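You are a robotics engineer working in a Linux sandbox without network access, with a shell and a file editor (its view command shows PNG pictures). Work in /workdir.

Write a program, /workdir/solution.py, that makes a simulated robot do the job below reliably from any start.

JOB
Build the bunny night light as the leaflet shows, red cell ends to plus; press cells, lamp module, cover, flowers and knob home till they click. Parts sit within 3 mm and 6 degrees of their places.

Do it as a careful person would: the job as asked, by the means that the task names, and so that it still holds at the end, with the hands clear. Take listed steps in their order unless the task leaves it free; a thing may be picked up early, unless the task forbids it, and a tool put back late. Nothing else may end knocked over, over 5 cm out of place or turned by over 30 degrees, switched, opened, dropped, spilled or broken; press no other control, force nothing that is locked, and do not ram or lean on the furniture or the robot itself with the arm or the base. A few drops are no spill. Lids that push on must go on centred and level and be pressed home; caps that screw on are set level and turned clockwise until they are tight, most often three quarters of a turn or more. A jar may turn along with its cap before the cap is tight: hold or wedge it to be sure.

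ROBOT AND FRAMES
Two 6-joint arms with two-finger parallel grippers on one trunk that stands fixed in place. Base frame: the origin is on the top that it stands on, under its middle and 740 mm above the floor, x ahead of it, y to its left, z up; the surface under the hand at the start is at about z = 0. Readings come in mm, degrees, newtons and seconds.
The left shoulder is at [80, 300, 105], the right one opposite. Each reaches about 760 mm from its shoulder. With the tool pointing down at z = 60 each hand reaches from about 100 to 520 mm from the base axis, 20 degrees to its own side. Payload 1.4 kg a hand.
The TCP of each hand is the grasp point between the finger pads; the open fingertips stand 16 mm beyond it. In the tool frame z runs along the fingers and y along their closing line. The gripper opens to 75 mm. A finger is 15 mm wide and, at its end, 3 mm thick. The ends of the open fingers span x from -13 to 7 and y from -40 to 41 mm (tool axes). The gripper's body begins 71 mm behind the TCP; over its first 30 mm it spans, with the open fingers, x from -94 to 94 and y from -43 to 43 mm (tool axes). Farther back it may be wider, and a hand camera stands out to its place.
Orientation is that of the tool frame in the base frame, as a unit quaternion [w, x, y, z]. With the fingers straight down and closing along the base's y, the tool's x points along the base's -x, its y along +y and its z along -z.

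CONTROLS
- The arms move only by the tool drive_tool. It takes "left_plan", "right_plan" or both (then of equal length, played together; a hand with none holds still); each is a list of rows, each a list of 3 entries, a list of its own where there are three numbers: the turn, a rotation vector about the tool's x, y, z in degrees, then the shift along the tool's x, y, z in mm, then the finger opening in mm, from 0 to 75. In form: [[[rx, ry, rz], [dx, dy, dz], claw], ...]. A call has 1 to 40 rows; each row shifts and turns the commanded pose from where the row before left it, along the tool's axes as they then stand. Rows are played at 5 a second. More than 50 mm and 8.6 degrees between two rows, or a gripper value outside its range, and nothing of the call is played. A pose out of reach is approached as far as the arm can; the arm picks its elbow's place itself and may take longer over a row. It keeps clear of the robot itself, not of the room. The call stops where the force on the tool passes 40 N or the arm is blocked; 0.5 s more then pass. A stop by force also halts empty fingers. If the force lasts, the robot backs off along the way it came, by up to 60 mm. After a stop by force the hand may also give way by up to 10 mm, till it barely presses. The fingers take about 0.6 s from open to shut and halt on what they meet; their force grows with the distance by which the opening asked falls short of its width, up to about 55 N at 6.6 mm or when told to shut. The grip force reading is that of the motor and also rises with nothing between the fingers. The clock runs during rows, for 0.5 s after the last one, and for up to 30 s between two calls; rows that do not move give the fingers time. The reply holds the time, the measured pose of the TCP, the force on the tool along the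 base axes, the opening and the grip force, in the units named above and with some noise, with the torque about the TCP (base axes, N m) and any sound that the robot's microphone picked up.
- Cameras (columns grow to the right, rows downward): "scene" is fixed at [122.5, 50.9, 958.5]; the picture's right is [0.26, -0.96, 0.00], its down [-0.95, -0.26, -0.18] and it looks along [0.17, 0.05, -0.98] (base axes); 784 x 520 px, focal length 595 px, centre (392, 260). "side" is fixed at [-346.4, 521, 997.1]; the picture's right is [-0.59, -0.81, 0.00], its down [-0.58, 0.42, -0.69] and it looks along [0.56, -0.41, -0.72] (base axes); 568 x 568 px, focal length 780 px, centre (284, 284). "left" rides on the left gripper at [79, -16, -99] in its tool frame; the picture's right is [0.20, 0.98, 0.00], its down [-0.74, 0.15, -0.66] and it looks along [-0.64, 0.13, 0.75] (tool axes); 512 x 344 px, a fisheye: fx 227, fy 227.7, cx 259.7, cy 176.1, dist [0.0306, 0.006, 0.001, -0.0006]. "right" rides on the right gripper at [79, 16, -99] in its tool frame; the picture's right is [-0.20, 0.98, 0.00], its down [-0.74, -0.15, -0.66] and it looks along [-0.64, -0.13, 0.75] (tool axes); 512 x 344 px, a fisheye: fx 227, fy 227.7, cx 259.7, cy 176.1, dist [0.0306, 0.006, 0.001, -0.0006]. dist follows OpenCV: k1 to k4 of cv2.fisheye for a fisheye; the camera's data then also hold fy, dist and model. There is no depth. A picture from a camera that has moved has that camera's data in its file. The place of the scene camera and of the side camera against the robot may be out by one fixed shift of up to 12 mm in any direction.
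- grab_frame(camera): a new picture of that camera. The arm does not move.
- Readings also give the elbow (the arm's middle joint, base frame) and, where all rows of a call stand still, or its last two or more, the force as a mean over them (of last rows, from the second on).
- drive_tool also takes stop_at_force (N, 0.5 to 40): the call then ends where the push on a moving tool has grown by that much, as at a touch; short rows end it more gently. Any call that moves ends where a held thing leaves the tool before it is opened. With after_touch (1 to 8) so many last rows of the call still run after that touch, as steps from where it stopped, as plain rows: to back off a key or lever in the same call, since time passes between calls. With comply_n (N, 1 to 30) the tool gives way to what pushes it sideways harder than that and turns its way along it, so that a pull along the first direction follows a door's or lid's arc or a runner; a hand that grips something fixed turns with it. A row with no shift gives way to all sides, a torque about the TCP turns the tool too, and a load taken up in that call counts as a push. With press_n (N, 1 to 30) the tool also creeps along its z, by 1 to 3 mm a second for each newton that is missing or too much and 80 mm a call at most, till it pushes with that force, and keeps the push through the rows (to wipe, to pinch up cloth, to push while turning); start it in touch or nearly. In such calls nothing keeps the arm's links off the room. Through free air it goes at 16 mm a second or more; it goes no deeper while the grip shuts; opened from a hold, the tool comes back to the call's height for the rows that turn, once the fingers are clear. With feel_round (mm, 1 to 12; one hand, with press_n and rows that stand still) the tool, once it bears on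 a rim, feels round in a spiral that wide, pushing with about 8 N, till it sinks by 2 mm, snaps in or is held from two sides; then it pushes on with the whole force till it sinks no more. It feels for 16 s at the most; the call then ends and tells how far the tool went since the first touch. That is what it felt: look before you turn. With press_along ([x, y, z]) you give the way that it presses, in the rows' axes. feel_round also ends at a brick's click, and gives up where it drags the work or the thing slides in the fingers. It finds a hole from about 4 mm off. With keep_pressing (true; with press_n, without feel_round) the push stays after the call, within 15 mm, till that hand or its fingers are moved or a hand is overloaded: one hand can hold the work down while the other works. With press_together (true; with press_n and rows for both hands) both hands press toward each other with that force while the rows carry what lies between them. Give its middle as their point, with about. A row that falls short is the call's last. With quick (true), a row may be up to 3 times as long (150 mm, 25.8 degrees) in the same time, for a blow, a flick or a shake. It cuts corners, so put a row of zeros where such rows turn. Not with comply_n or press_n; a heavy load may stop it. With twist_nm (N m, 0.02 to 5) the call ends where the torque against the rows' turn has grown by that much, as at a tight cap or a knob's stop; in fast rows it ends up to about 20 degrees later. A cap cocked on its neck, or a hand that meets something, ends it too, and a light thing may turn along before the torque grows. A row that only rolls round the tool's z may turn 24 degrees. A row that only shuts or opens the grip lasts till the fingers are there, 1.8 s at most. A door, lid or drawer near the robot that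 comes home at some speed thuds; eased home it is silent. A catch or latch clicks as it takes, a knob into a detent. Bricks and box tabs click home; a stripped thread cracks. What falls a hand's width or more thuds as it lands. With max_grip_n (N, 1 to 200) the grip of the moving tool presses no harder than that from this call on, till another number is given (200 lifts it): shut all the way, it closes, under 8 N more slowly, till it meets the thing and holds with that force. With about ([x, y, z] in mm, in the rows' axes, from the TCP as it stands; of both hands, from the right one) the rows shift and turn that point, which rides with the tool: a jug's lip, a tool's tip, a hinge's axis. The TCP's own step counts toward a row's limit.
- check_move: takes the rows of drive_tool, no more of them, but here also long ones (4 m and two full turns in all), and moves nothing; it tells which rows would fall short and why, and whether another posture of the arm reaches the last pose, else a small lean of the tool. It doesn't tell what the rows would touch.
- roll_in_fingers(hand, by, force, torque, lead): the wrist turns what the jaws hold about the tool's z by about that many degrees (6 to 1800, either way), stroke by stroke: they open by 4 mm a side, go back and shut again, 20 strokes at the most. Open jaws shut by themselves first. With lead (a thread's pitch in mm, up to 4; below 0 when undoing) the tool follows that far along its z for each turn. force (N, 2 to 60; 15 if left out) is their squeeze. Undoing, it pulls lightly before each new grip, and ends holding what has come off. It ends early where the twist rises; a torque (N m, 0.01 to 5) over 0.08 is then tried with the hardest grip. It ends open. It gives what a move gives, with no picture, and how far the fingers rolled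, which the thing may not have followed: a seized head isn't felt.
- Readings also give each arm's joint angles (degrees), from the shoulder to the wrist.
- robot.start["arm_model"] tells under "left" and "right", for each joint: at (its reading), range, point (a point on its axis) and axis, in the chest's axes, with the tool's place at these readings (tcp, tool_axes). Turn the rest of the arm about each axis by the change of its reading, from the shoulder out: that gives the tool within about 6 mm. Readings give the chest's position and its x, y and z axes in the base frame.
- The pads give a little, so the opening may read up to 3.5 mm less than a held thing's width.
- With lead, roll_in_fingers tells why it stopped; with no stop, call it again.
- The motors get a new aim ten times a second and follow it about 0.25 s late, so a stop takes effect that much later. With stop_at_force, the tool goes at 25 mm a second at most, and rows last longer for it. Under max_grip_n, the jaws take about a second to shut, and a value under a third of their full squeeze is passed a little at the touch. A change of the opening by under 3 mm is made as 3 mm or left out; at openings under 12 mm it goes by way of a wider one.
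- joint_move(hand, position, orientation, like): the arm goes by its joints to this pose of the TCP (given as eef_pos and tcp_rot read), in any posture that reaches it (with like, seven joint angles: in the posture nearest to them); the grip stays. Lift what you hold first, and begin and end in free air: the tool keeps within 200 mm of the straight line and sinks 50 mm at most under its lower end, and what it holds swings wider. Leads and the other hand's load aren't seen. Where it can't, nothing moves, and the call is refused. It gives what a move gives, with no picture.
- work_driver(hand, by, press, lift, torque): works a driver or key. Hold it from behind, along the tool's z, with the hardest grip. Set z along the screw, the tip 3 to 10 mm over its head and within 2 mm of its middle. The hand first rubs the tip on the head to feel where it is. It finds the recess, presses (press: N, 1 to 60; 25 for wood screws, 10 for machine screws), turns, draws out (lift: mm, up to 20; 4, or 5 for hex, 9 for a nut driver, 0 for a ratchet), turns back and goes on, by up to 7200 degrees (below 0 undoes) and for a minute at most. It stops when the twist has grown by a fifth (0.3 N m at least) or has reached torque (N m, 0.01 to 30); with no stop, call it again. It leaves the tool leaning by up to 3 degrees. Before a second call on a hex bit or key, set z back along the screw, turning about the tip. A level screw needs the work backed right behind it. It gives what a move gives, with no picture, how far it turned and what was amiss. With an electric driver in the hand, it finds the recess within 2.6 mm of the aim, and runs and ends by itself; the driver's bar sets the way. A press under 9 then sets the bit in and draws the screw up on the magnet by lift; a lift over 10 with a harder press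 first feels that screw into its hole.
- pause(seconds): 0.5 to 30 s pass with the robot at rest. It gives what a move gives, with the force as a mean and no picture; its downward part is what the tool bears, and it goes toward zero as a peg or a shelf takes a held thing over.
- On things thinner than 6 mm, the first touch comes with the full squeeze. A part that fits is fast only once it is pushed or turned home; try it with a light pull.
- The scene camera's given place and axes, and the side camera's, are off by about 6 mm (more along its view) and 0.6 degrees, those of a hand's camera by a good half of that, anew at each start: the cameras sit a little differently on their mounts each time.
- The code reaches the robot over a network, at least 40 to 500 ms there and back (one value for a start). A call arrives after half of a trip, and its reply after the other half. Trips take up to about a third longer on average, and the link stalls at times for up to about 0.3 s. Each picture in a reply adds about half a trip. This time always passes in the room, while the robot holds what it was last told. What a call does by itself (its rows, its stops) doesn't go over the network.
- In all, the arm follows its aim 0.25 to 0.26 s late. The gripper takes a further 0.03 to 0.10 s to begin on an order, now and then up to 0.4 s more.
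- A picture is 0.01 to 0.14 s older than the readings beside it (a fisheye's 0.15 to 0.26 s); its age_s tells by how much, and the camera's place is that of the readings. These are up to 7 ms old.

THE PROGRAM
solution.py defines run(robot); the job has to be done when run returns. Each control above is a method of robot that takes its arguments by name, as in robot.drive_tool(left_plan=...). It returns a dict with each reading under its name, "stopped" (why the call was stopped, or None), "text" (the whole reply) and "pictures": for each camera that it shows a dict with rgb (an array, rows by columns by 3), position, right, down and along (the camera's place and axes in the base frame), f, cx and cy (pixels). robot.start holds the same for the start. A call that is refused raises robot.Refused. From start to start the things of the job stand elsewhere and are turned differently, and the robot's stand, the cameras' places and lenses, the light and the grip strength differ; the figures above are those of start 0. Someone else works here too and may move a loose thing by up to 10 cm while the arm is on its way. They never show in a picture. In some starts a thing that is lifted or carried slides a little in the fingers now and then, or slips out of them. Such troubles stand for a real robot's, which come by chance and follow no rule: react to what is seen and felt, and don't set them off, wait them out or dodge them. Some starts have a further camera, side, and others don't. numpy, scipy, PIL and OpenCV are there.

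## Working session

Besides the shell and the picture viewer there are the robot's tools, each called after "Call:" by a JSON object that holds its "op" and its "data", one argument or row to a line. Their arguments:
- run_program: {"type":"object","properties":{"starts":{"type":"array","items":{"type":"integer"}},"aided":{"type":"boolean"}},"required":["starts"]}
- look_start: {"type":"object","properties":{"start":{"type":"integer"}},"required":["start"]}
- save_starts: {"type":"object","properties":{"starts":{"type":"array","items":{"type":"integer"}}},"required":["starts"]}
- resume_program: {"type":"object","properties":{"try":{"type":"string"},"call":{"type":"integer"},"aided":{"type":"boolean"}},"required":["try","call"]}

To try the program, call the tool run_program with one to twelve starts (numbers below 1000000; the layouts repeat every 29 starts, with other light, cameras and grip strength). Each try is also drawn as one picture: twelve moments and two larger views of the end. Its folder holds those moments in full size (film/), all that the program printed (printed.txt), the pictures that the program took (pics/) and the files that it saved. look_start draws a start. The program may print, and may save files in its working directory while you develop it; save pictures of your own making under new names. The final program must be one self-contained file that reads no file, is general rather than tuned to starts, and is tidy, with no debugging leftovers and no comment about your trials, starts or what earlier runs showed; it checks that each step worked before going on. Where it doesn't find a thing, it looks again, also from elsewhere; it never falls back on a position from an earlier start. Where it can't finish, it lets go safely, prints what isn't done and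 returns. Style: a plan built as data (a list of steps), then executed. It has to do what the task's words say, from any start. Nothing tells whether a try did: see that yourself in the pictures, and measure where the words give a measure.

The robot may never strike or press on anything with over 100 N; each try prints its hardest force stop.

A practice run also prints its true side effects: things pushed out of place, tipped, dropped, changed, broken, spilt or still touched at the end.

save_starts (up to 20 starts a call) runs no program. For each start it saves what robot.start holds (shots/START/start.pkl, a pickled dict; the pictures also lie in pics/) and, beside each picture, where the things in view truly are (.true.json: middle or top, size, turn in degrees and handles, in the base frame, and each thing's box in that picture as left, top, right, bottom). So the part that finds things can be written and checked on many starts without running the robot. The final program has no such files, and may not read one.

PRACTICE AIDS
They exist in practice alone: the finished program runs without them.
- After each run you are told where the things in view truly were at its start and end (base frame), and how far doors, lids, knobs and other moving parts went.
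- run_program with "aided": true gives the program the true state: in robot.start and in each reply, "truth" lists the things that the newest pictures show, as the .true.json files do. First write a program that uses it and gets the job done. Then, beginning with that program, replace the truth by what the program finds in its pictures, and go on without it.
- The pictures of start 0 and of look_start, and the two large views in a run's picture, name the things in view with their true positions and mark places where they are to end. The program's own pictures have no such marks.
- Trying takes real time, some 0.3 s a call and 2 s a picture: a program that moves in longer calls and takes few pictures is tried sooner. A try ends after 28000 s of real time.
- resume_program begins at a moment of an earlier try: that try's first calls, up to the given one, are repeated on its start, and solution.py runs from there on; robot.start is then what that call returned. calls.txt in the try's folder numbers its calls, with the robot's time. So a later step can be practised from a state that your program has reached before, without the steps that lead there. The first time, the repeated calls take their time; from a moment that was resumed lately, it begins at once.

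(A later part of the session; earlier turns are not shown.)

```bash
cd /workdir && cat src/h_skills.py src/i_plan.py
```

```text
# ----------------------------------------------------------------------------
# Skills.
# ----------------------------------------------------------------------------

KIT = (TRAY, MAT, LEAFLET, BASE, COVER, CELL, CELL, LAMP, FLOWER, FLOWER, FLOWER, DIFFUSER, KNOB, BUNNY)  # easiest to find first
OUTWARD = {"left": 1, "right": -1}
LOOKOUTS = ((230, 60), (350, 60), (350, 230), (220, 200), (330, 380), (200, 400))
PRESSES = (14, 22, 30)  # N
TOUCH = 2.5  # N


class Search:
    """Where to try next for a seat: at its likeliest place, given those at which the load has come down in vain."""
    PLACES = np.mgrid[-4:4.1:0.2, -4:4.1:0.2].reshape(2, -1).T

    def __init__(self, play):
        self.play, self.odds, self.bias = play, self.near((0, 0), max(1.3, 2 * play)), np.zeros(2)
        self.rounds = 4  # those that are left before the load has to be taken anew

    def near(self, place, reach):
        return np.exp(-0.5 * ((self.PLACES - place) ** 2).sum(1) / reach ** 2)

    @property
    def aim(self):
        return self.PLACES[self.odds.argmax()] - self.bias

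    def missed(self, place):
        self.bias = np.clip(self.bias + 0.35 * (place - self.aim - self.bias), -2.5, 2.5)
        self.odds = self.odds * (1 - 0.75 * self.near(place, self.play))


class Builder(Bench):
    def __init__(self, robot):
        super().__init__(robot)
        self.loose, self.random = [Thing(kind) for kind in KIT], np.random.default_rng(0)
        self.base, self.busy = self.loose[KIT.index(BASE)], self.arms["right"]
        self.search = None  # for the seat of the present load

    def route(self, arm, goal):
        """Postures that lead to the goal over everything on the way."""
        way = np.linspace(arm.q, goal, int(np.abs(goal - arm.q).max() / 7) + 2)
        poses = arm.pose_at(way)
        points = apply(poses, arm.outer())
        room = Relief(self.standing).above(points, 40).min(-1)
        if self.missing():
            room = np.minimum(room, points[..., 2].min(-1) - 85)
        height = (poses[:, 2, 3] + 15 - room).max()
        lifts = height - poses[:, 2, 3]
        return [arm.posture(shift(z=lift) @ T, q) if lift > 1 else q for q, T, lift in zip(way, poses, lifts)] + [goal]

    def park(self, arm):
        """Swing an arm out of the way; with a load it stays over the table."""
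        s = OUTWARD[arm.side]
        goal = arm.posture(shift(180, 500 * s, 190) @ turn(z=60 * s) @ turn(y=-20) @ DOWN)
        if arm.load:
            goal = self.route(arm, np.r_[goal[0] / 5, arm.q[1:]])[-2]
        if np.abs(goal - arm.q).max() > 8:
            arm.play(self.route(arm, goal) + [goal])

    def employ(self, arm):
        for other in self.arms.values():
            if other is not arm:
                self.park(other)
        self.busy = arm

    def views(self):
        """Pictures of the table from ever more places."""
        for arm in self.arms.values():
            self.park(arm)
        for camera in self.cameras:
            yield self.overview(camera)
        for arm in [self.busy] if self.busy.load else self.arms.values():
            self.employ(arm)
            for x, y in LOOKOUTS:
                T = shift(x, y * OUTWARD[arm.side], 150) @ turn(y=-10) @ DOWN
                arm.settle(T, 10, 1, self.route(arm, arm.posture(T)))
                yield self.look(arm)

    def lose(self, thing):
        """The thing no longer stands where it stood."""
        self.standing.remove(thing)
        thing.astray = bool(thing.kind.pinches)

    def missing(self):
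        return [thing for thing in self.loose if thing not in self.standing and thing is not self.busy.load]

    def survey(self, wanted):
        """Find what isn't known to stand anywhere, and look further till the wanted kinds are there."""
        for view in self.views():
            doubted = [thing for thing in self.standing if not (thing.sighted or thing.hidden)]
            for thing in self.missing():
                if thing.astray:
                    self.find(thing, view)
            for thing in doubted:
                if not any(cover.covers(thing.T[:3, 3], 40) for cover in self.all(COVER) if thing is self.base):
                    self.lose(thing)
            for thing in self.missing():
                if doubted or not thing.astray:
                    self.find(thing, view)
            if all(self.all(kind) for kind in wanted):
                return
        raise Setback("the %s is nowhere to be seen" % next(kind.name for kind in wanted if not self.all(kind)))

    def watch(self, arm, thing):
        """Look, and make sure that the thing is still about where it was."""
        before, view = thing.T, self.look(arm)
        if thing.hidden:
            return
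        self.reconsider(thing, view)
        if not thing.sighted:
            self.lose(thing)
            self.find(thing, view)
        if thing not in self.standing or thing.off(before) > 20:
            raise Setback("the %s is not where it was" % thing.name)

    def approach(self, arm, thing, T):
        """Go to T, and look at the thing from there."""
        arm.settle(T, 3, 3, self.route(arm, arm.posture(T)))
        self.watch(arm, thing)

    def inspect(self, thing):
        """Look at a thing from somewhere above it."""
        x, y = np.clip(thing.T[:2, 3] + self.random.uniform(-40, 40, 2), (210, -420), (380, 420))
        arm = self.arms["left" if y > 0 else "right"]
        self.employ(arm)
        self.approach(arm, thing, shift(x, y, 130) @ turn(y=-10) @ DOWN)

    def withdraw(self, arm, height):
        """Go up by this much, square to the fingers' closing line."""
        arm.play(arm.line(pose(height * upward(arm.T)) @ arm.T, 8))

    def pick(self, part, way):
        """Pick the part up; tells whether that was done, rather than left for a new plan after a closer look."""
        arm, planned = way.arm, part.T

        def at(up):
            return pose(up * upward(part.T @ way.hold)) @ part.T @ way.hold

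        self.employ(arm)
        arm.opening, over = way.opening, part.top - at(0)[2, 3] + 26
        self.approach(arm, part, at(over))
        for up in (over, over, over, 0, 0):
            if norm(gap(planned, part.T)[3:]) > 25 or (part.astray and not Planner(self, part).allows(way)):
                self.withdraw(arm, 10 + max(at(over)[2, 3] - arm.T[2, 3], 0))
                return False
            if not up:
                arm.settle(at(0), 0, free=False)
                self.look(arm)
                if norm(gap(at(0), arm.T)[:2]) < 2:
                    break
            elif norm(gap(at(up), arm.T)[:3] * (1, 1, 0.5)) > 3:
                arm.settle(at(up), 2)
                self.watch(arm, part)
        arm.fingers(0, max_grip_n=part.kind.squeeze)
        self.lose(part)
        if abs(arm.width - way.pinch.width) > 3 + way.pinch.width / 15:
            raise Setback("the fingers did not close on the %s" % part.name)
        arm.load, arm.grip, self.search = part, inv(arm.T) @ part.T, Search(part.kind.play)
        arm.grip[1, 3] -= apply(arm.grip @ way.hold, PADS)[1]
        self.withdraw(arm, 16)
        return True

    def let_go(self, arm, T):
        """Open the fingers and take them up and away from the load, which should stay at T."""
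        part = arm.load
        arm.fingers(min(75.0, max(arm.width + 9, 1.25 * arm.width)))
        arm.load = None
        self.stand(part, righted(part, T), FLAT)
        if tilt_of(T) > 5:
            arm.play(arm.line(arm.T @ shift(z=-35), 8))
        self.withdraw(arm, part.top - arm.T[2, 3] + 26)

    def rest_on(self, arm, T):
        """Bear lightly on what holds the tool at T; gives how far above T the tool stays."""
        arm.play(list(arm.pushing(T, -TOUCH * UP) + arm.SHAKE), 10)
        return arm.T[2, 3] - T[2, 3]

    def press(self, arm, T, height):
        """Press ever harder toward T, from this far above it, till the load clicks home."""
        clicks, force = arm.clicks, TOUCH
        for limit in PRESSES:
            forces = np.linspace(force, limit, 9 if force == TOUCH else 4)[1:]
            way, force = [arm.pushing(shift(z=height * max(0, 1 - f / PRESSES[0])) @ T, -f * UP) for f in forces], limit
            try:
                arm.play(arm.trembling(way) + way[-1:] * 2, 10)
            except Stopped:
                break
            if arm.clicks > clicks:
                break

    def sink(self, arm, T, height):
        """Let the load down lightly toward T, from this far above it, till it is in or stops; gives where it got to."""
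        aim = height
        while True:
            before, height = height, aim + self.rest_on(arm, shift(z=aim) @ T)
            if height < arm.load.kind.sunk or height > before - 1.5:
                return height
            aim = max(height - 2, 0)

    def edge_in(self, arm, T):
        """Dip the low edge of the tilted load into its seat, slide it up to the far wall, and right it there.

        Gives the pose, near T, that the seat has led the tool over."""
        kind = arm.load.kind
        top = shift(z=kind.entry) @ T
        foot = (top @ arm.grip)[:3, 3]

        def leaning(way, tilt, ahead, up):
            return pose(foot + ahead * way + up * UP, rot(np.cross(UP, way) * tilt)) @ pose(-foot) @ top

        ways = [rot((0, 0, angle))[0] for angle in range(0, 360, 45)]
        tilted = np.array([leaning(way, kind.dip, 0, 0) for way in ways])
        way = ways[Relief(self.standing).strain(arm, tilted, 5, 4 * self.random.random(len(ways))).argmin()]
        # tilt, mm ahead, mm up, N ahead, N down
        stages = np.array([(kind.dip, -2.5, 5, 0, 0), (kind.dip, -2.5, 0, 0, 1), (kind.dip, 2, -2, 1.5, 2), (0, 2, -5, 1.5, 2)])
        arm.settle(leaning(way, *stages[0, :3]), 0.8, 2)
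        for first, last, rows in zip(stages, stages[1:], (6, 10, 12)):
            arm.play(arm.trembling([arm.pushing(leaning(way, *stage[:3]), stage[3] * way - stage[4] * UP)
                                    for stage in np.linspace(first, last, rows)]), 10)
        return pose(gap(T, arm.T)[:3] * (1, 1, 0) - 1.7 * way) @ T

    def feel_in(self, arm, T):
        """Try the load at some places about T; tells whether it went in."""
        kind, search = arm.load.kind, self.search
        height, caught = kind.entry, False  # caught: it has stopped part of the way in, and is rocked to all sides
        for count in itertools.count(1):
            place = shift(*rot((0, 0, 137.5 * count))[0] * count ** 0.5 if caught else search.aim) @ T
            if kind.dip and not caught:
                place = self.edge_in(arm, place)
                height = gap(T, arm.T)[2]
            else:
                above = shift(z=height + (2 if caught else 3)) @ place
                arm.settle(above, 0.6, 2, arm.trembling(arm.line(above, 3)), free=not caught)
            height = self.sink(arm, place, height)
            if not caught and height > kind.entry - 3:
                search.missed(gap(T, arm.T)[:2])
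            caught = height < kind.entry - 3
            if height < kind.sunk or count >= (15 if caught else 5):
                return height < kind.sunk
            height = height if caught else max(height, kind.entry)

    def insert(self, arm, seat):
        """Bring the load home in its seat on the base."""
        kind = arm.load.kind

        def at(up):
            return shift(z=up) @ self.base.T @ seat @ inv(arm.grip)

        T = at(kind.clear + 8)
        if kind is COVER:  # it hides the base from the hand's camera
            beside = [pose(s * unit(T[:3, 1] * (1, 1, 0))) @ T for s in (-100, 100)]
            T = min(beside, key=lambda T: norm(T[:3, 3] - arm.chain.points[0]))
        self.approach(arm, self.base, T)
        while True:
            for _ in range(3):
                if norm(gap(at(kind.clear), arm.T)[:3] * (1, 1, 0.5)) > 1:
                    arm.settle(at(kind.clear), 0.7)
                    self.watch(arm, self.base)
            clicks, self.search.rounds = arm.clicks, self.search.rounds - 1
            if self.feel_in(arm, at(0)):
                x, y, height = gap(at(0), arm.T)[:3]
                home = shift(x / 2, y / 2) @ at(0)
                if kind.clicks and arm.clicks == clicks:
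                    self.press(arm, home, height)
                borne = self.rest_on(arm, home) > -3
                if arm.clicks > clicks if kind.clicks else borne:
                    return
            arm.play(arm.trembling([arm.q] + arm.line(at(kind.clear + 4), 4)), 10)
            if self.search.rounds <= 0:
                raise Setback("the %s would not go home" % kind.name)

    def set_down(self, arm, spot):
        """Stand the load on a free spot."""
        def at(up):
            return shift(z=up) @ spot @ inv(arm.grip)

        if spot is None:
            raise Setback("there is no room to set the %s down" % arm.load.name)
        arm.settle(at(20), 3, 3, self.route(arm, arm.posture(at(20))))
        self.look(arm)
        arm.settle(at(4), 2)
        self.rest_on(arm, at(0))
        self.let_go(arm, spot)

    def fetch(self, step, whim):
        """Have a part for this step in a hand that can seat it; gives the turn with which it will go in."""
        for _ in range(8):
            arm = self.busy
            wanted = [BASE] if arm.load else [BASE, step.kind]
            if any(thing.kind in wanted for thing in self.missing()):
                self.survey(wanted)
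            goal = self.base.T @ step.seat
            if arm.load:
                planner = Planner(self, arm.load, whim)
                way = planner.onward(arm, goal)
                spot = planner.lay_by(arm) if self.search.rounds <= 0 or way.effort == np.inf else None
                if spot is None and way.effort < np.inf:
                    return way.spin
                self.set_down(arm, spot)
                continue
            parts = [part for part in self.all(step.kind) if part.astray] or self.all(step.kind)
            way, part = min(((Planner(self, part, whim).best(part.T, goal), part) for part in parts),
                            key=lambda choice: choice[0].effort)
            direct = way.effort + 60 * (fallen(part.T) and not part.kind.pegged)
            effort, spot, first_leg = Planner(self, part, whim).detour(goal) if direct > 55 else (np.inf, None, None)
            if effort + 15 < direct:
                if self.pick(part, first_leg):
                    self.search.rounds = 0
                    self.set_down(first_leg.arm, spot @ first_leg.spin)
            elif direct < np.inf:
                if self.pick(part, way):
                    return way.spin
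            else:
                self.inspect(part)
                break
        raise Setback("neither arm can bring the %s to its place" % step.kind.name)

    def fit_part(self, step, whim):
        seat = step.seat @ self.fetch(step, whim)
        arm, part = self.busy, self.busy.load
        self.insert(arm, seat)
        self.let_go(arm, self.base.T @ seat)
        if not step.kind.clicks:
            self.watch(arm, part)
            if part.off(self.base.T @ seat) > 2.5:
                raise Setback("the %s does not sit in its place" % part.name)
        self.standing.remove(part)
        self.loose.remove(part)
        self.base.add(part.solids, seat)
        self.base.parts.append((part, seat))
        self.base.deck += DECK * (step.kind is COVER)

    def recover(self):
        """Get the working hand into free air."""
        arm = self.busy
        if not arm.load:
            arm.fingers(min(75.0, max(arm.width + 9, arm.opening)))
        self.withdraw(arm, 25)

    def perform(self, step):
        """Carry out one step of the plan; tells whether it was done."""
        for attempt in range(ATTEMPTS):
            try:
                if attempt:
                    self.recover()
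                self.fit_part(step, 4.0 * min(attempt, 3))
                return True
            except (Setback, self.robot.Refused) as setback:
                print("%s: %s" % (step.name, setback))
        return False

    def finish(self):
        """Put down what is still held, and take the hands out of the way."""
        arm = self.busy
        for _ in range(4):
            try:
                if arm.load:
                    self.recover()
                    self.set_down(arm, Planner(self, arm.load, 10).lay_by(arm))
                for other in self.arms.values():
                    self.park(other)
                return
            except (Setback, self.robot.Refused) as setback:
                print("clearing up: %s" % setback)


# ----------------------------------------------------------------------------
# The plan: the leaflet's steps, each with its part and that part's pose in the base's frame.
# ----------------------------------------------------------------------------

@dataclass
class Step:
    name: str
    kind: Kind
    seat: np.ndarray


ATTEMPTS = 10
PLAN = [
    Step("first cell", CELL, shift(0, HOLDERS[0], PLATE + 4)),
    Step("second cell", CELL, shift(0, HOLDERS[1], PLATE + 4)),
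    Step("lamp module", LAMP, shift(z=PLATE + 9.5)),
    Step("cover", COVER, shift(z=PLATE)),
    Step("first flower", FLOWER, shift(*FLOWER_HOLES[0], PLATE + DECK)),
    Step("second flower", FLOWER, shift(*FLOWER_HOLES[1], PLATE + DECK)),
    Step("third flower", FLOWER, shift(*FLOWER_HOLES[2], PLATE + DECK)),
    Step("knob", KNOB, shift(*SHAFT, PLATE + DECK + 1)),
    Step("diffuser", DIFFUSER, shift(z=PLATE + DECK)),
    Step("bunny", BUNNY, shift(z=PLATE + NECK)),
]


def run(robot):
    builder = Builder(robot)
    done = list(itertools.takewhile(builder.perform, PLAN))
    builder.finish()
    if len(done) < len(PLAN):
        print("Not done: " + ", ".join(step.name for step in PLAN[len(done):]))
    else:
        print("The night light is built.")
```

```bash
cd /workdir && cat src/a_geom.py | sed -n 1,210p
```

```text
import copy
import functools
import itertools
from dataclasses import dataclass

import cv2
import numpy as np
from scipy.spatial import ConvexHull

# ----------------------------------------------------------------------------
# Geometry. Poses are 4x4 matrices; lengths are in mm, angles in degrees.
# ----------------------------------------------------------------------------

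UP = np.array([0.0, 0.0, 1.0])


def norm(v):
    return float(np.linalg.norm(v))


def unit(v):
    v = np.asarray(v, float)
    return v / np.maximum(np.linalg.norm(v, axis=-1, keepdims=True), 1e-12)


def wrap(angle, period=360.0):
    return (angle + period / 2) % period - period / 2


def rot(vector):
    """The rotation matrix of a rotation vector."""
    return cv2.Rodrigues(np.radians(np.asarray(vector, float)))[0]


def rotvec(R):
    """The rotation vector of a rotation matrix."""
    v = np.array([R[2, 1] - R[1, 2], R[0, 2] - R[2, 0], R[1, 0] - R[0, 1]]) / 2
    s, c = norm(v), (np.trace(R[:3, :3]) - 1) / 2
    if s < 1e-4 and c < 0:
        return np.degrees(cv2.Rodrigues(np.ascontiguousarray(R[:3, :3]))[0].ravel())
    return np.degrees(v * (np.arctan2(s, c) / s if s > 1e-9 else 1.0))


def pose(p=(0, 0, 0), R=None):
    T = np.eye(4)
    T[:3, 3] = p
    if R is not None:
        T[:3, :3] = R
    return T


def shift(x=0.0, y=0.0, z=0.0):
    return pose((x, y, z))


def turn(x=0.0, y=0.0, z=0.0):
    return pose(R=rot((x, y, z)))


def inv(T):
    return pose(-T[:3, :3].T @ T[:3, 3], T[:3, :3].T)


def apply(T, points):
    if T.ndim > 2:
        return points @ np.swapaxes(T[..., :3, :3], -1, -2) + T[..., None, :3, 3]
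    return np.asarray(points, float) @ T[:3, :3].T + T[:3, 3]


def nudge(T, d):
    """T shifted by d[:3] and turned about its own origin by d[3:], both along the base axes."""
    moved = np.array(T, float)
    moved[..., :3, 3] += d[:3]
    moved[..., :3, :3] = rot(d[3:]) @ T[..., :3, :3]
    return moved


def gap(A, B):
    """The nudge that takes A to B."""
    return np.r_[B[:3, 3] - A[:3, 3], rotvec(B[:3, :3] @ A[:3, :3].T)]


def lever(offset):
    """The matrix that turns a nudge about one point into the same nudge about a point this far from it."""
    matrix = np.eye(6)
    matrix[:3, 3:] = np.radians(np.cross(np.eye(3), offset)).T
    return matrix


def yaw_of(T):
    return float(np.degrees(np.arctan2(T[1, 0] - T[0, 1], T[0, 0] + T[1, 1])))


def tilt_of(T):
    return float(np.degrees(np.arccos(np.clip(T[2, 2], -1, 1))))


def fallen(T):
    return tilt_of(T) > 35


def upward(T):
    """The direction nearest to straight up that is square to a pose's y axis."""
    return unit(UP - T[2, 1] * T[:3, 1])


def from_quaternion(q):
    w, v = q[0], np.array(q[1:], float)
    return rot(unit(v) * 2 * np.degrees(np.arctan2(norm(v), w)))


# ----------------------------------------------------------------------------
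# Shapes: every thing is a set of coloured convex solids.
# ----------------------------------------------------------------------------

def box(x, y, z):
    return np.array(list(itertools.product(x, y, z)), float)


def lathe(profile, x=0.0, y=0.0, n=24):
    """A solid of revolution about z, from (radius, height) pairs."""
    a = np.arange(n) * 2 * np.pi / n
    grow = 1 + (np.pi / n) ** 2 / 3
    return np.vstack([np.c_[x + grow * r * np.cos(a), y + grow * r * np.sin(a), np.full(n, z)]
                      for r, z in profile])


def rod(r, z0, z1, x=0.0, y=0.0, n=24):
    return lathe([(r, z0), (r, z1)], x, y, n)


def slab(hx, hy, r, z0, z1):
    """A plate with rounded corners."""
    a = np.radians(np.linspace(0, 90, 6))
    return np.array([(sx * (hx - r + r * np.cos(t)), sy * (hy - r + r * np.sin(t)), z)
                     for sx in (-1, 1) for sy in (-1, 1) for t in a for z in (z0, z1)])


def egg(centre, radii, lean=(0, 0, 0), n=160):
    k = np.arange(n) + 0.5
    z, a = 1 - 2 * k / n, k * np.pi * (3 - 5 ** 0.5)
    ball = np.c_[np.sqrt(1 - z * z) * np.cos(a), np.sqrt(1 - z * z) * np.sin(a), z] * (1 + 2.0 / n)
    return ball * radii @ rot(lean).T + centre


def stroke(a, b, width, z0, z1):
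    """A flat bar from a to b."""
    a, b = np.array(a, float), np.array(b, float)
    side = unit([a[1] - b[1], b[0] - a[0]]) * width / 2
    return np.array([(*(p + s * side), z) for p in (a, b) for s in (-1, 1) for z in (z0, z1)])


class Shape:
    """Convex solids, each given as (corner points, colour); a colour of None only hides what is behind."""

    def __init__(self, solids, plain=False):
        self.plain = plain  # its shading shows no edges
        self.solids, ends, faces, owner = [], [], [], []
        for k, (points, colour) in enumerate(solids):
            hull = ConvexHull(points)
            planes = hull.equations[np.unique(hull.equations.round(4), axis=0, return_index=True)[1]]
            centre = (points.min(0) + points.max(0)) / 2
            self.solids.append((planes, centre, np.linalg.norm(points - centre, axis=1).max(), colour))
            i, j = np.nonzero(hull.neighbors > np.arange(len(hull.simplices))[:, None])
            pair = np.stack([hull.equations[i], hull.equations[hull.neighbors[i, j]]], 1)
            real = (pair[:, 0, :3] * pair[:, 1, :3]).sum(1) < 1 - 1e-7
            ends.append(points[np.c_[hull.simplices[i, (j + 1) % 3], hull.simplices[i, (j + 2) % 3]]][real])
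            faces.append(pair[real])
            owner.append(np.full(real.sum(), k))
        self.ends, self.faces, self.owner = np.vstack(ends), np.vstack(faces), np.concatenate(owner)
        self.sharp = (self.faces[:, 0, :3] * self.faces[:, 1, :3]).sum(1) < 0.6
        self.points = np.vstack([points for points, _ in solids])

    def outline(self, eye, step):
        """Points, tangents and solids of the edges that face the eye, `step` radians apart."""
        front = self.faces[..., :3] @ eye + self.faces[..., 3] > 0
        keep = (front[:, 0] != front[:, 1]) | (front[:, 0] & self.sharp)
        a, b = self.ends[keep, 0], self.ends[keep, 1]
        length = np.linalg.norm(unit(b - eye) - unit(a - eye), axis=1) + 1e-12
        total = np.cumsum(length)
        s = np.arange(step / 2, total[-1], step)
        i = np.searchsorted(total, s)
        return b[i] + (a - b)[i] * ((total[i] - s) / length[i])[:, None], unit(b - a)[i], self.owner[keep][i]

    def cast(self, eye, rays):
        """For each ray: the distance to the first solid that it meets, that solid, and its normal there."""
        depth, which, normal = np.full(len(rays), np.inf), np.full(len(rays), -1), np.zeros((len(rays), 3))
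        for k, (planes, centre, radius, _) in enumerate(self.solids):
            along = rays @ (centre - eye)
            near = np.nonzero((norm(centre - eye) ** 2 - along ** 2 < radius ** 2) & (along > -radius))[0]
            if not len(near):
                continue
            slope = rays[near] @ planes[:, :3].T
            t = -(planes[:, :3] @ eye + planes[:, 3]) / np.where(slope == 0, 1e-12, slope)
            entries = np.where(slope < 0, t, -np.inf)
            face = entries.argmax(1)
            t_in = entries[np.arange(len(near)), face]
            hit = (t_in > 0) & (t_in < np.where(slope < 0, np.inf, t).min(1)) & (t_in < depth[near])
            depth[near[hit]], which[near[hit]], normal[near[hit]] = t_in[hit], k, planes[face[hit], :3]
        return depth, which, normal

    def from_above(self, T, places):
        """With the shape at T: the height of its top over each place (-inf beside it), and the solid there."""
        eye = T[:3, 3] + 1e5 * UP
        rays = unit(np.c_[places.reshape(-1, 2), np.zeros(places.size // 2)] - eye)
        depth, which, _ = self.cast(apply(inv(T), eye), rays @ T[:3, :3])
        return (eye[2] + depth * rays[:, 2]).reshape(places.shape[:-1]), which.reshape(places.shape[:-1])
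```

```bash
cd /workdir && cat dev/hook.py dev/hook2.py dev/e12.py dev/e13.py; cat dev/q dev/ed.py dev/ls.sh dev/lg.sh; cat dev/plan4.py dev/ast1.py dev/plan6.py dev/plan0.py; ls runs; nproc
```

```text
import pickle,time
np.set_printoptions(precision=1,suppress=True,linewidth=170)
LOG={'views':[],'calls':[]}
class Spy:
    def __init__(s,robot):
        s.rb=robot;s.start=robot.start;s.Refused=robot.Refused;s.truth={};s.n=0;s.t=robot.start.get('t',0);s.upd(robot.start);s.last=robot.start
    def upd(s,r):
        if r.get('truth'):
            s.now=r['truth']
            for n in {t['name'] for t in r['truth']}: s.truth[n]=[t for t in r['truth'] if t['name']==n]
    def __getattr__(s,name):
        def f(**k):
            r=getattr(s.rb,name)(**k);s.upd(r);s.n+=1;s.t=r.get('t',s.t)
            if name!='grab_frame':
                s.last=r
                ex=[l for l in r['text'].split('\n') if not l.startswith(('left_','right_','chest','t:')) and 'joints allow' not in l and 'stops so far' not in l]
                if ex:print('  !!',s.n,s.t,[e[:200] for e in ex])
            else: s.pic=r['pictures'][k['camera']];s.cam=k['camera']
            return r
        return f
def dump(): pickle.dump(LOG,open('shots.pkl','wb'))
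def tool(p,yaw=0,tilt=0): return pose(p)@turn(z=yaw)@turn(y=-tilt)@DOWN
import traceback
TN={'base':'night light base','cell':'battery cell','lamp module':'lamp module','cover':'green lamp cover','flower':'pink flower peg','knob':'wooden dimmer knob','diffuser':'yellow diffuser','bunny':'hollow bunny shade','cover board':'night light cover board','fittings board':'night light fittings board','leaflet':'night light leaflet'}
CEN={'base':(0,0,29),'cell':(0,0,7),'lamp module':(0,0,16),'cover':(0,0,23),'flower':(0,0,7),'knob':(0,0,8.5),'diffuser':(0,0,17.5),'bunny':(-9.85,-.35,38.5),'cover board':(0,0,4.5),'fittings board':(0,0,6),'leaflet':(0,20,133)}
LF=open('log.txt','w');SP=[None]
def log(*a):print(f'{SP[0].n:3d} {SP[0].t:6.1f}',*a,file=LF,flush=True)
_print=print
def print(*a,**k):
    if 'file' in k:return _print(*a,**k)
    log('>>',*a)
    if not str(a[0]).startswith('  !!'):_print(f'[{SP[0].n}]',*a)
def trux(name,p):
    c=SP[0].truth.get(TN[name]);return min(c,key=lambda t:norm(np.array(t['centre'])-p)) if c else None
def est(th,T=None):
    T=th.T if T is None else T;p=apply(T,CEN[th.name]);x=trux(th.name,p)
    return f'{th.name} {p} y{yaw_of(T):.0f} t{tilt_of(T):.0f}'+(f" TRUE {np.int_(x['centre'])} y{x['yaw']:.0f} t{x['tilt']}" if x else '')
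def helderr(b,arm):
    T=arm.T@arm.grip;p=apply(T,CEN[arm.load.name]);x=trux(arm.load.name,p)
    if not x:return ''
    d=[(np.array(trux(t.name,c)['centre'])-c,1/(norm(c-p)+30)**2) for t in b.standing if t.kind in(BASE,MAT,TRAY) for c in [apply(t.T,CEN[t.name])]];d=[(a,w) for a,w in d if norm(a)<12]
    e=x['centre']-p-sum(a*w for a,w in d)/(sum(w for a,w in d)+1e-12);per=arm.load.kind.period
    return f" ERR {e@arm.T[:3,:3]} y{wrap(x['yaw']-yaw_of(T),per) if per else 0:.0f} t{tilt_of(T):.0f}/{x['tilt']}"
def wrapm(cls,name,after=None,before=None):
    f=getattr(cls,name)
    def g(s,*a,**k):
        c=before(s,*a) if before else None
        r=f(s,*a,**k)
        if after:after(s,r,c,*a)
        return r
    setattr(cls,name,g)
def snap(b,v,arm=None):
    pic=dict(b.robot.pic);pic['rgb']=cv2.imencode('.jpg',pic['rgb'][...,:3],[cv2.IMWRITE_JPEG_QUALITY,98,cv2.IMWRITE_JPEG_SAMPLING_FACTOR,cv2.IMWRITE_JPEG_SAMPLING_FACTOR_444])[1]
    LOG['views'].append(dict(n=b.robot.n,cam=b.robot.cam,pic=pic,T=v.T,things=[(t.name,t.T,t.seen,t.edges,t.solids if t.kind is BASE else None) for t in b.standing],truth=getattr(b.robot,'now',None),
       arms={h:dict(T=a.T,q=a.q,width=a.width,mount=a.mount,load=a.load and a.load.name,grip=a.grip) for h,a in b.arms.items()}))
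def seenl(b):return ' '.join(f"{'mat' if t.kind is MAT else t.name[:4]}{t.seen*100:.0f}" for t in b.standing if t.edges>=12)
def a_look(b,v,c,arm):
    snap(b,v,arm);g=f' GRIP {gap(c[1],arm.grip)}' if arm.load and c[1] is not arm.grip else ''
    log(f"  look#{len(LOG['views'])-1} {arm.side[0]} j",gap(c[0],arm.T)[:3],seenl(b),(f'| held {arm.load.seen:.2f}/{arm.load.edges}'+helderr(b,arm) if arm.load else '')+g)
wrapm(Bench,'look',a_look,lambda b,arm:(arm.T,arm.grip))
wrapm(Bench,'overview',lambda b,v,c,cam:(snap(b,v),log(f"  {cam}#{len(LOG['views'])-1}",seenl(b))))
wrapm(Bench,'find',lambda b,r,c,th,*a:r or log('  find',th.name+' NONE'))
wrapm(Bench,'choose',lambda b,r,c,th,*a:r and log('  find',est(th)+f' seen {th.seen:.2f}'))
wrapm(Builder,'pick',lambda b,r,c,part,way:log('  picked w',way.arm.width,'grip err',gap(inv(way.hold),way.arm.grip)) if r else log('  REPLAN'),
      lambda b,part,way:log('PICK',way.arm.side,f'effort {way.effort:.0f} tool {(part.T@way.hold)[:3,2]}',est(part)))
wrapm(Builder,'insert',None,lambda b,arm,seat,*a:(setattr(b,'seat_',seat),log('INSERT',est(b.base))))
def rel(b,arm):
    if not hasattr(b,'seat_') or not arm.load:return ''
    P=arm.T@arm.grip;g=gap(b.base.T@b.seat_,P);return f"off {g[:3]} ang {g[3:]} F {b.robot.last[arm.side+'_force']} w {arm.width}"
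wrapm(Builder,'rest_on',lambda b,r,c,arm,*a:log(f'  rest {r:.1f}',rel(b,arm)))
wrapm(Builder,'press',lambda b,r,c,arm,*a:log('  press',arm.clicks>c,rel(b,arm)),lambda b,arm,*a:arm.clicks)
wrapm(Builder,'set_down',None,lambda b,arm,spot:log('SET DOWN',*((spot[:3,3],round(tilt_of(spot))) if spot is not None else ())))
def a_fit(b,r,c,step,whim):
    th=Thing(step.kind);log('DONE',est(th,b.base.T@b.seat_),'|',est(b.base))
wrapm(Builder,'fit_part',a_fit)
def _ids():return {n:o for n,o in globals().items() if isinstance(o,Kind) or (isinstance(o,type) and o.__module__==Kind.__module__)}|{'robot':SP[0]}
def save(b):
    ids={id(o):n for n,o in _ids().items()}
    class P(pickle.Pickler):
        def persistent_id(s,o):return ids.get(id(o))
    P(open(f'state{SP[0].n}.pkl','wb')).dump((b,SP[0].n,SP[0].truth))
def load(path):
    ids=_ids()
    class U(pickle.Unpickler):
        def persistent_load(s,n):return ids[n]
    b,SP[0].n,SP[0].truth=U(open('/workdir/runs/'+path,'rb')).load();return b
_run=run
def run(robot):
    SP[0]=Spy(robot)
    try:_run(SP[0])
    except Exception:_print('CRASH',''.join([l for l in traceback.format_exc().splitlines(True) if '~~' not in l and '^^' not in l][-7:]))
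    finally:log('cpu',time.process_time());dump()
DROP={'armed':False,'done':set()};DR=np.random.default_rng(int(time.time()))
_ins=Builder.insert
def _insert(b,arm,seat):
    if id(arm.load) not in DROP['done']:DROP['armed']=True;DROP['done'].add(id(arm.load))
    return _ins(b,arm,seat)
Builder.insert=_insert
_drv=Arm.drive
def _drive(arm,poses,**o):
    if not DROP['armed'] or not arm.load:return _drv(arm,poses,**o)
    DROP['armed']=False;k=int(DR.integers(3,max(5,len(poses)-9)));poses=poses[:k+2]
    rows=[[rotvec(D).tolist(),D[:3,3].tolist(),0. if i<k else min(75,arm.width+14)] for i,D in enumerate(inv(a)@b for a,b in zip([arm.aim]+poses,poses))]
    arm.note(arm.robot.drive_tool(**{arm.side+'_plan':rows}));arm.aim=arm.read;n=arm.load.name;arm.load=None
    raise Setback('DROPPED '+n)
Arm.drive=_drive
PLAN=[PLAN[k] for k in (2,3,4,5,7,8,9)];ATTEMPTS=6
_perf=Builder.perform
def _perform(b,step):
    if not _perf(b,step):
        print('GAVE UP',step.name);b.finish()
        if step.kind is COVER or b.busy.load:return False
    return True
Builder.perform=_perform
#!/bin/sh
cd /workdir/dev; PYTHONPATH=.:$PYTHONPATH python - "$@"
def sub(p,*pairs):
    p='/workdir/'+(p if '/' in p else 'src/'+p+'.py');s=open(p).read()
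    for a,b in zip(pairs[::2],pairs[1::2]):
        if isinstance(a,tuple):
            i=s.index(a[0]);j=s.index(a[1],i+1) if a[1] else len(s);s=s[:i]+b+s[j:]
        else:
            assert s.count(a)==1,(p,s.count(a),a);s=s.replace(a,b)
    open(p,'w').write(s)
#!/bin/sh
/workdir/dev/lg.sh "$@" | sed 's/^ *\([0-9]*\) [0-9.]* /\1 /; s/fitt[0-9]* //; s/mat[0-9]* //; s/bunn[0-9]* //; s/diff[0-9]* //; s/ j \[[^]]*\]//; s/| base .*//; s/; the commanded.*//' | cut -c1-135
#!/bin/sh
# lg.sh run from to
awk -v a=${2:-0} -v b=${3:-9999} '$1>=a && $1<=b' /workdir/runs/$1*/log.txt | sed 's/ang \[[^]]*\]//; s/  */ /g; s/\[ /[/g; s/ \]/]/g; s/ F \[[^]]*,\([^],]*\)\]/ F\1/' | cut -c1-150
from plan3 import *
def rebuilt(run,i,lay):
    b=Builder(Fake(pickle.load(open(f'../shots/{lay}/start.pkl','rb'))));v,th,s=scene(run,i)
    b.loose=[]
    for t in th[:len(s['things'])]:
        b.stand(t,t.T,FLAT);b.loose.append(t)
        if t.kind is BASE:b.base=t;t.deck+=DECK*any(c==GREEN for _,c in t.solids)
    for h,a in s['arms'].items():b.arms[h].q=a['q']
    return b,s
def legs(b,part,goal):
    s=''
    for leg in range(5):
        P=Planner(b,part);way=P.best(part.T,goal);direct=way.effort+60*(fallen(part.T) and not part.kind.pegged)
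        e,spot,w=P.detour(goal) if direct>55 else (np.inf,0,0)
        d=lambda w:f'{w.effort:.0f}'+'n'*int(w.opening<w.pinch.openings[0])+(f'p{part.kind.pinches.index(w.pinch)}' if w.pinch.makeshift else '')
        if e+15<direct:s+=f'[{d(w)}>{tilt_of(spot):.0f}]';part.T=righted(part,spot@w.spin)
        elif direct<np.inf:return s+d(way)
        else:return s+f'FAIL{np.int_(part.T[:3,3])}{part.T[:2,2]}'
    return s+'LOOP'
from plan4 import *
exec([l for l in open('hook2.py') if l.startswith('TN=')][0]);exec([l for l in open('hook2.py') if l.startswith('CEN=')][0])
def test(run,i,name,astray=True):
    b,s=rebuilt(run,i,int(run.split('start')[1])%29);v=scene(run,i)[0];v.terms={Offsets(b.belief,[.5,.5,.5,.05,.05,.05]):SAME};t0=time.time();s0=0
    if s['cam'] in s['arms']:
        tip=s['arms'][s['cam']]['T'][:3,3];p=min(b.all(KN[name]),key=lambda t:norm(t.T[:3,3]-tip));p.astray=astray
        b.register(v);s0=p.seen;b.reconsider(p,v)
        if not p.sighted:b.lose(p);b.find(p,v)
    else:p=Thing(KN[name]);p.astray=astray;b.find(p,v)
    if p not in b.standing:return f'{i}:NONE'
    c=apply(p.T,CEN[name]);x=min((t for t in s['truth'] if t['name']==TN[name]),key=lambda t:norm(t['centre']-c))
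    return f"{i}{s['cam'][0]}:{np.int_(np.round(c-x['centre'])).tolist()} t{tilt_of(p.T):.0f}/{x['tilt']}"+(f" y{wrap(yaw_of(p.T)-x['yaw'],p.kind.period):.0f}" if p.kind.period>100 else '')+f" s{s0*100:.0f}>{p.seen*100:.0f} {time.time()-t0:.0f}s"
if __name__=='__main__':
  run=sys.argv[1]
  for a in sys.argv[2:]:
    n,ids=a.split(':');print(n,' | '.join(test(run,int(i),n).replace(', ',',') for i in ids.split(',')),flush=True)
from plan4 import *
r=np.random.default_rng(int(sys.argv[1]))
for k in(2,4,7):
  out=[];t0=time.time()
  for trial in range(int(sys.argv[2])):
    b,t=truebench(int(r.integers(29)))
    b.random=r
    for st in PLAN[:k]:p=b.all(st.kind)[0];b.standing.remove(p);b.base.add(p.solids,st.seat)
    if k>3:b.base.deck+=DECK
    st=PLAN[k];part=b.all(st.kind)[0];goal=b.base.T@st.seat;rests=list(part.rests())[1:]
    while 1:
        T=next(Planner(b,part).clearings(rests))
        if norm(T[:2,3]-b.base.T[:2,3])<220:break
    part.T=T;s=f'{tilt_of(T):.0f}:'
    s+=legs(b,part,goal)
    out.append(s)
  print(st.name,' '.join(out),f'{time.time()-t0:.0f}s',flush=True)
from det1 import *
def truebench(n):
    t=truth(n);b=Builder(Fake(pickle.load(open(f'../shots/{n}/start.pkl','rb'))));used={}
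    for k,kind in K.items():
        for th,x in zip([l for l in b.loose if l.kind is kind],t.get(k,[])):
            z=0 if kind in BOARDS+(BASE,) else max(x['foot_top_z'][0],0) if kind in(COVER,BUNNY) else 9
            b.stand(th,shift(*x['centre'][:2],z)@turn(z=x['yaw']),FLAT)
    return b,t
def lean(T):return f'{yaw_of(T@inv(DOWN)):.0f}/{np.degrees(np.arcsin(T[2,0])):.0f}'
if __name__=='__main__':
  for n in map(int,sys.argv[1:]):
    b,t=truebench(n);s=f'{n:2d} ';t0=time.time();lf=t['leaflet'][0];Lf=inv(shift(*lf['centre'][:2])@turn(z=lf['yaw']));worst=99
    for st in PLAN:
        if not b.all(st.kind):s+='NA ';continue
        goal=b.base.T@st.seat
        way,part=min(((Planner(b,p).best(p.T,goal),p) for p in b.all(st.kind)),key=lambda c:c[0].effort)
        if way.effort>55:
            e,spot,w=Planner(b,part).detour(goal)
            if e+15<way.effort:s+=f'[{w.arm.side[0]}{w.effort:.0f}]';part.T=spot@w.spin;way=Planner(b,part).best(part.T,goal)
            elif way.effort==np.inf:s+='FAIL ';continue
        el=[way.arm.exact(T@way.hold)[2] for T in(part.T,goal@way.spin)];ln=np.degrees(np.arcsin((part.T@way.hold)[2,0]))
        s+=f'{st.kind.name[:2]}{way.arm.side[0].upper()}'+'n'*int(way.opening<way.pinch.openings[0])+(f'{way.effort:.0f}({ln:.0f};{el[0]:.0f},{el[1]:.0f})' if way.effort>22 else '')+' '
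        b.busy=way.arm;b.standing.remove(part);b.base.add(part.solids,st.seat@way.spin)
    print(s,f'{time.time()-t0:.0f}s',flush=True)
003_start0
004_start0
005_start0
005_start12
005_start9
006_start0
007_start0
008_start0
009_start0
010_start0
011_start0
011_start1
011_start2
011_start7
012_start11
012_start13
012_start14
012_start17
012_start21
012_start22
012_start23
012_start24
012_start26
012_start4
012_start5
012_start8
013_start0
013_start3
014_start0
015_start13
015_start24
016_start1
016_start3
017_start7
018_start7
019_start7
020_start7
021_start42
021_start50
022_start40
022_start79
023_start79
024_start38
024_start43
024_start45
024_start79
025_start33
025_start47
026_start100
026_start104
027_start105
027_start110
2
```

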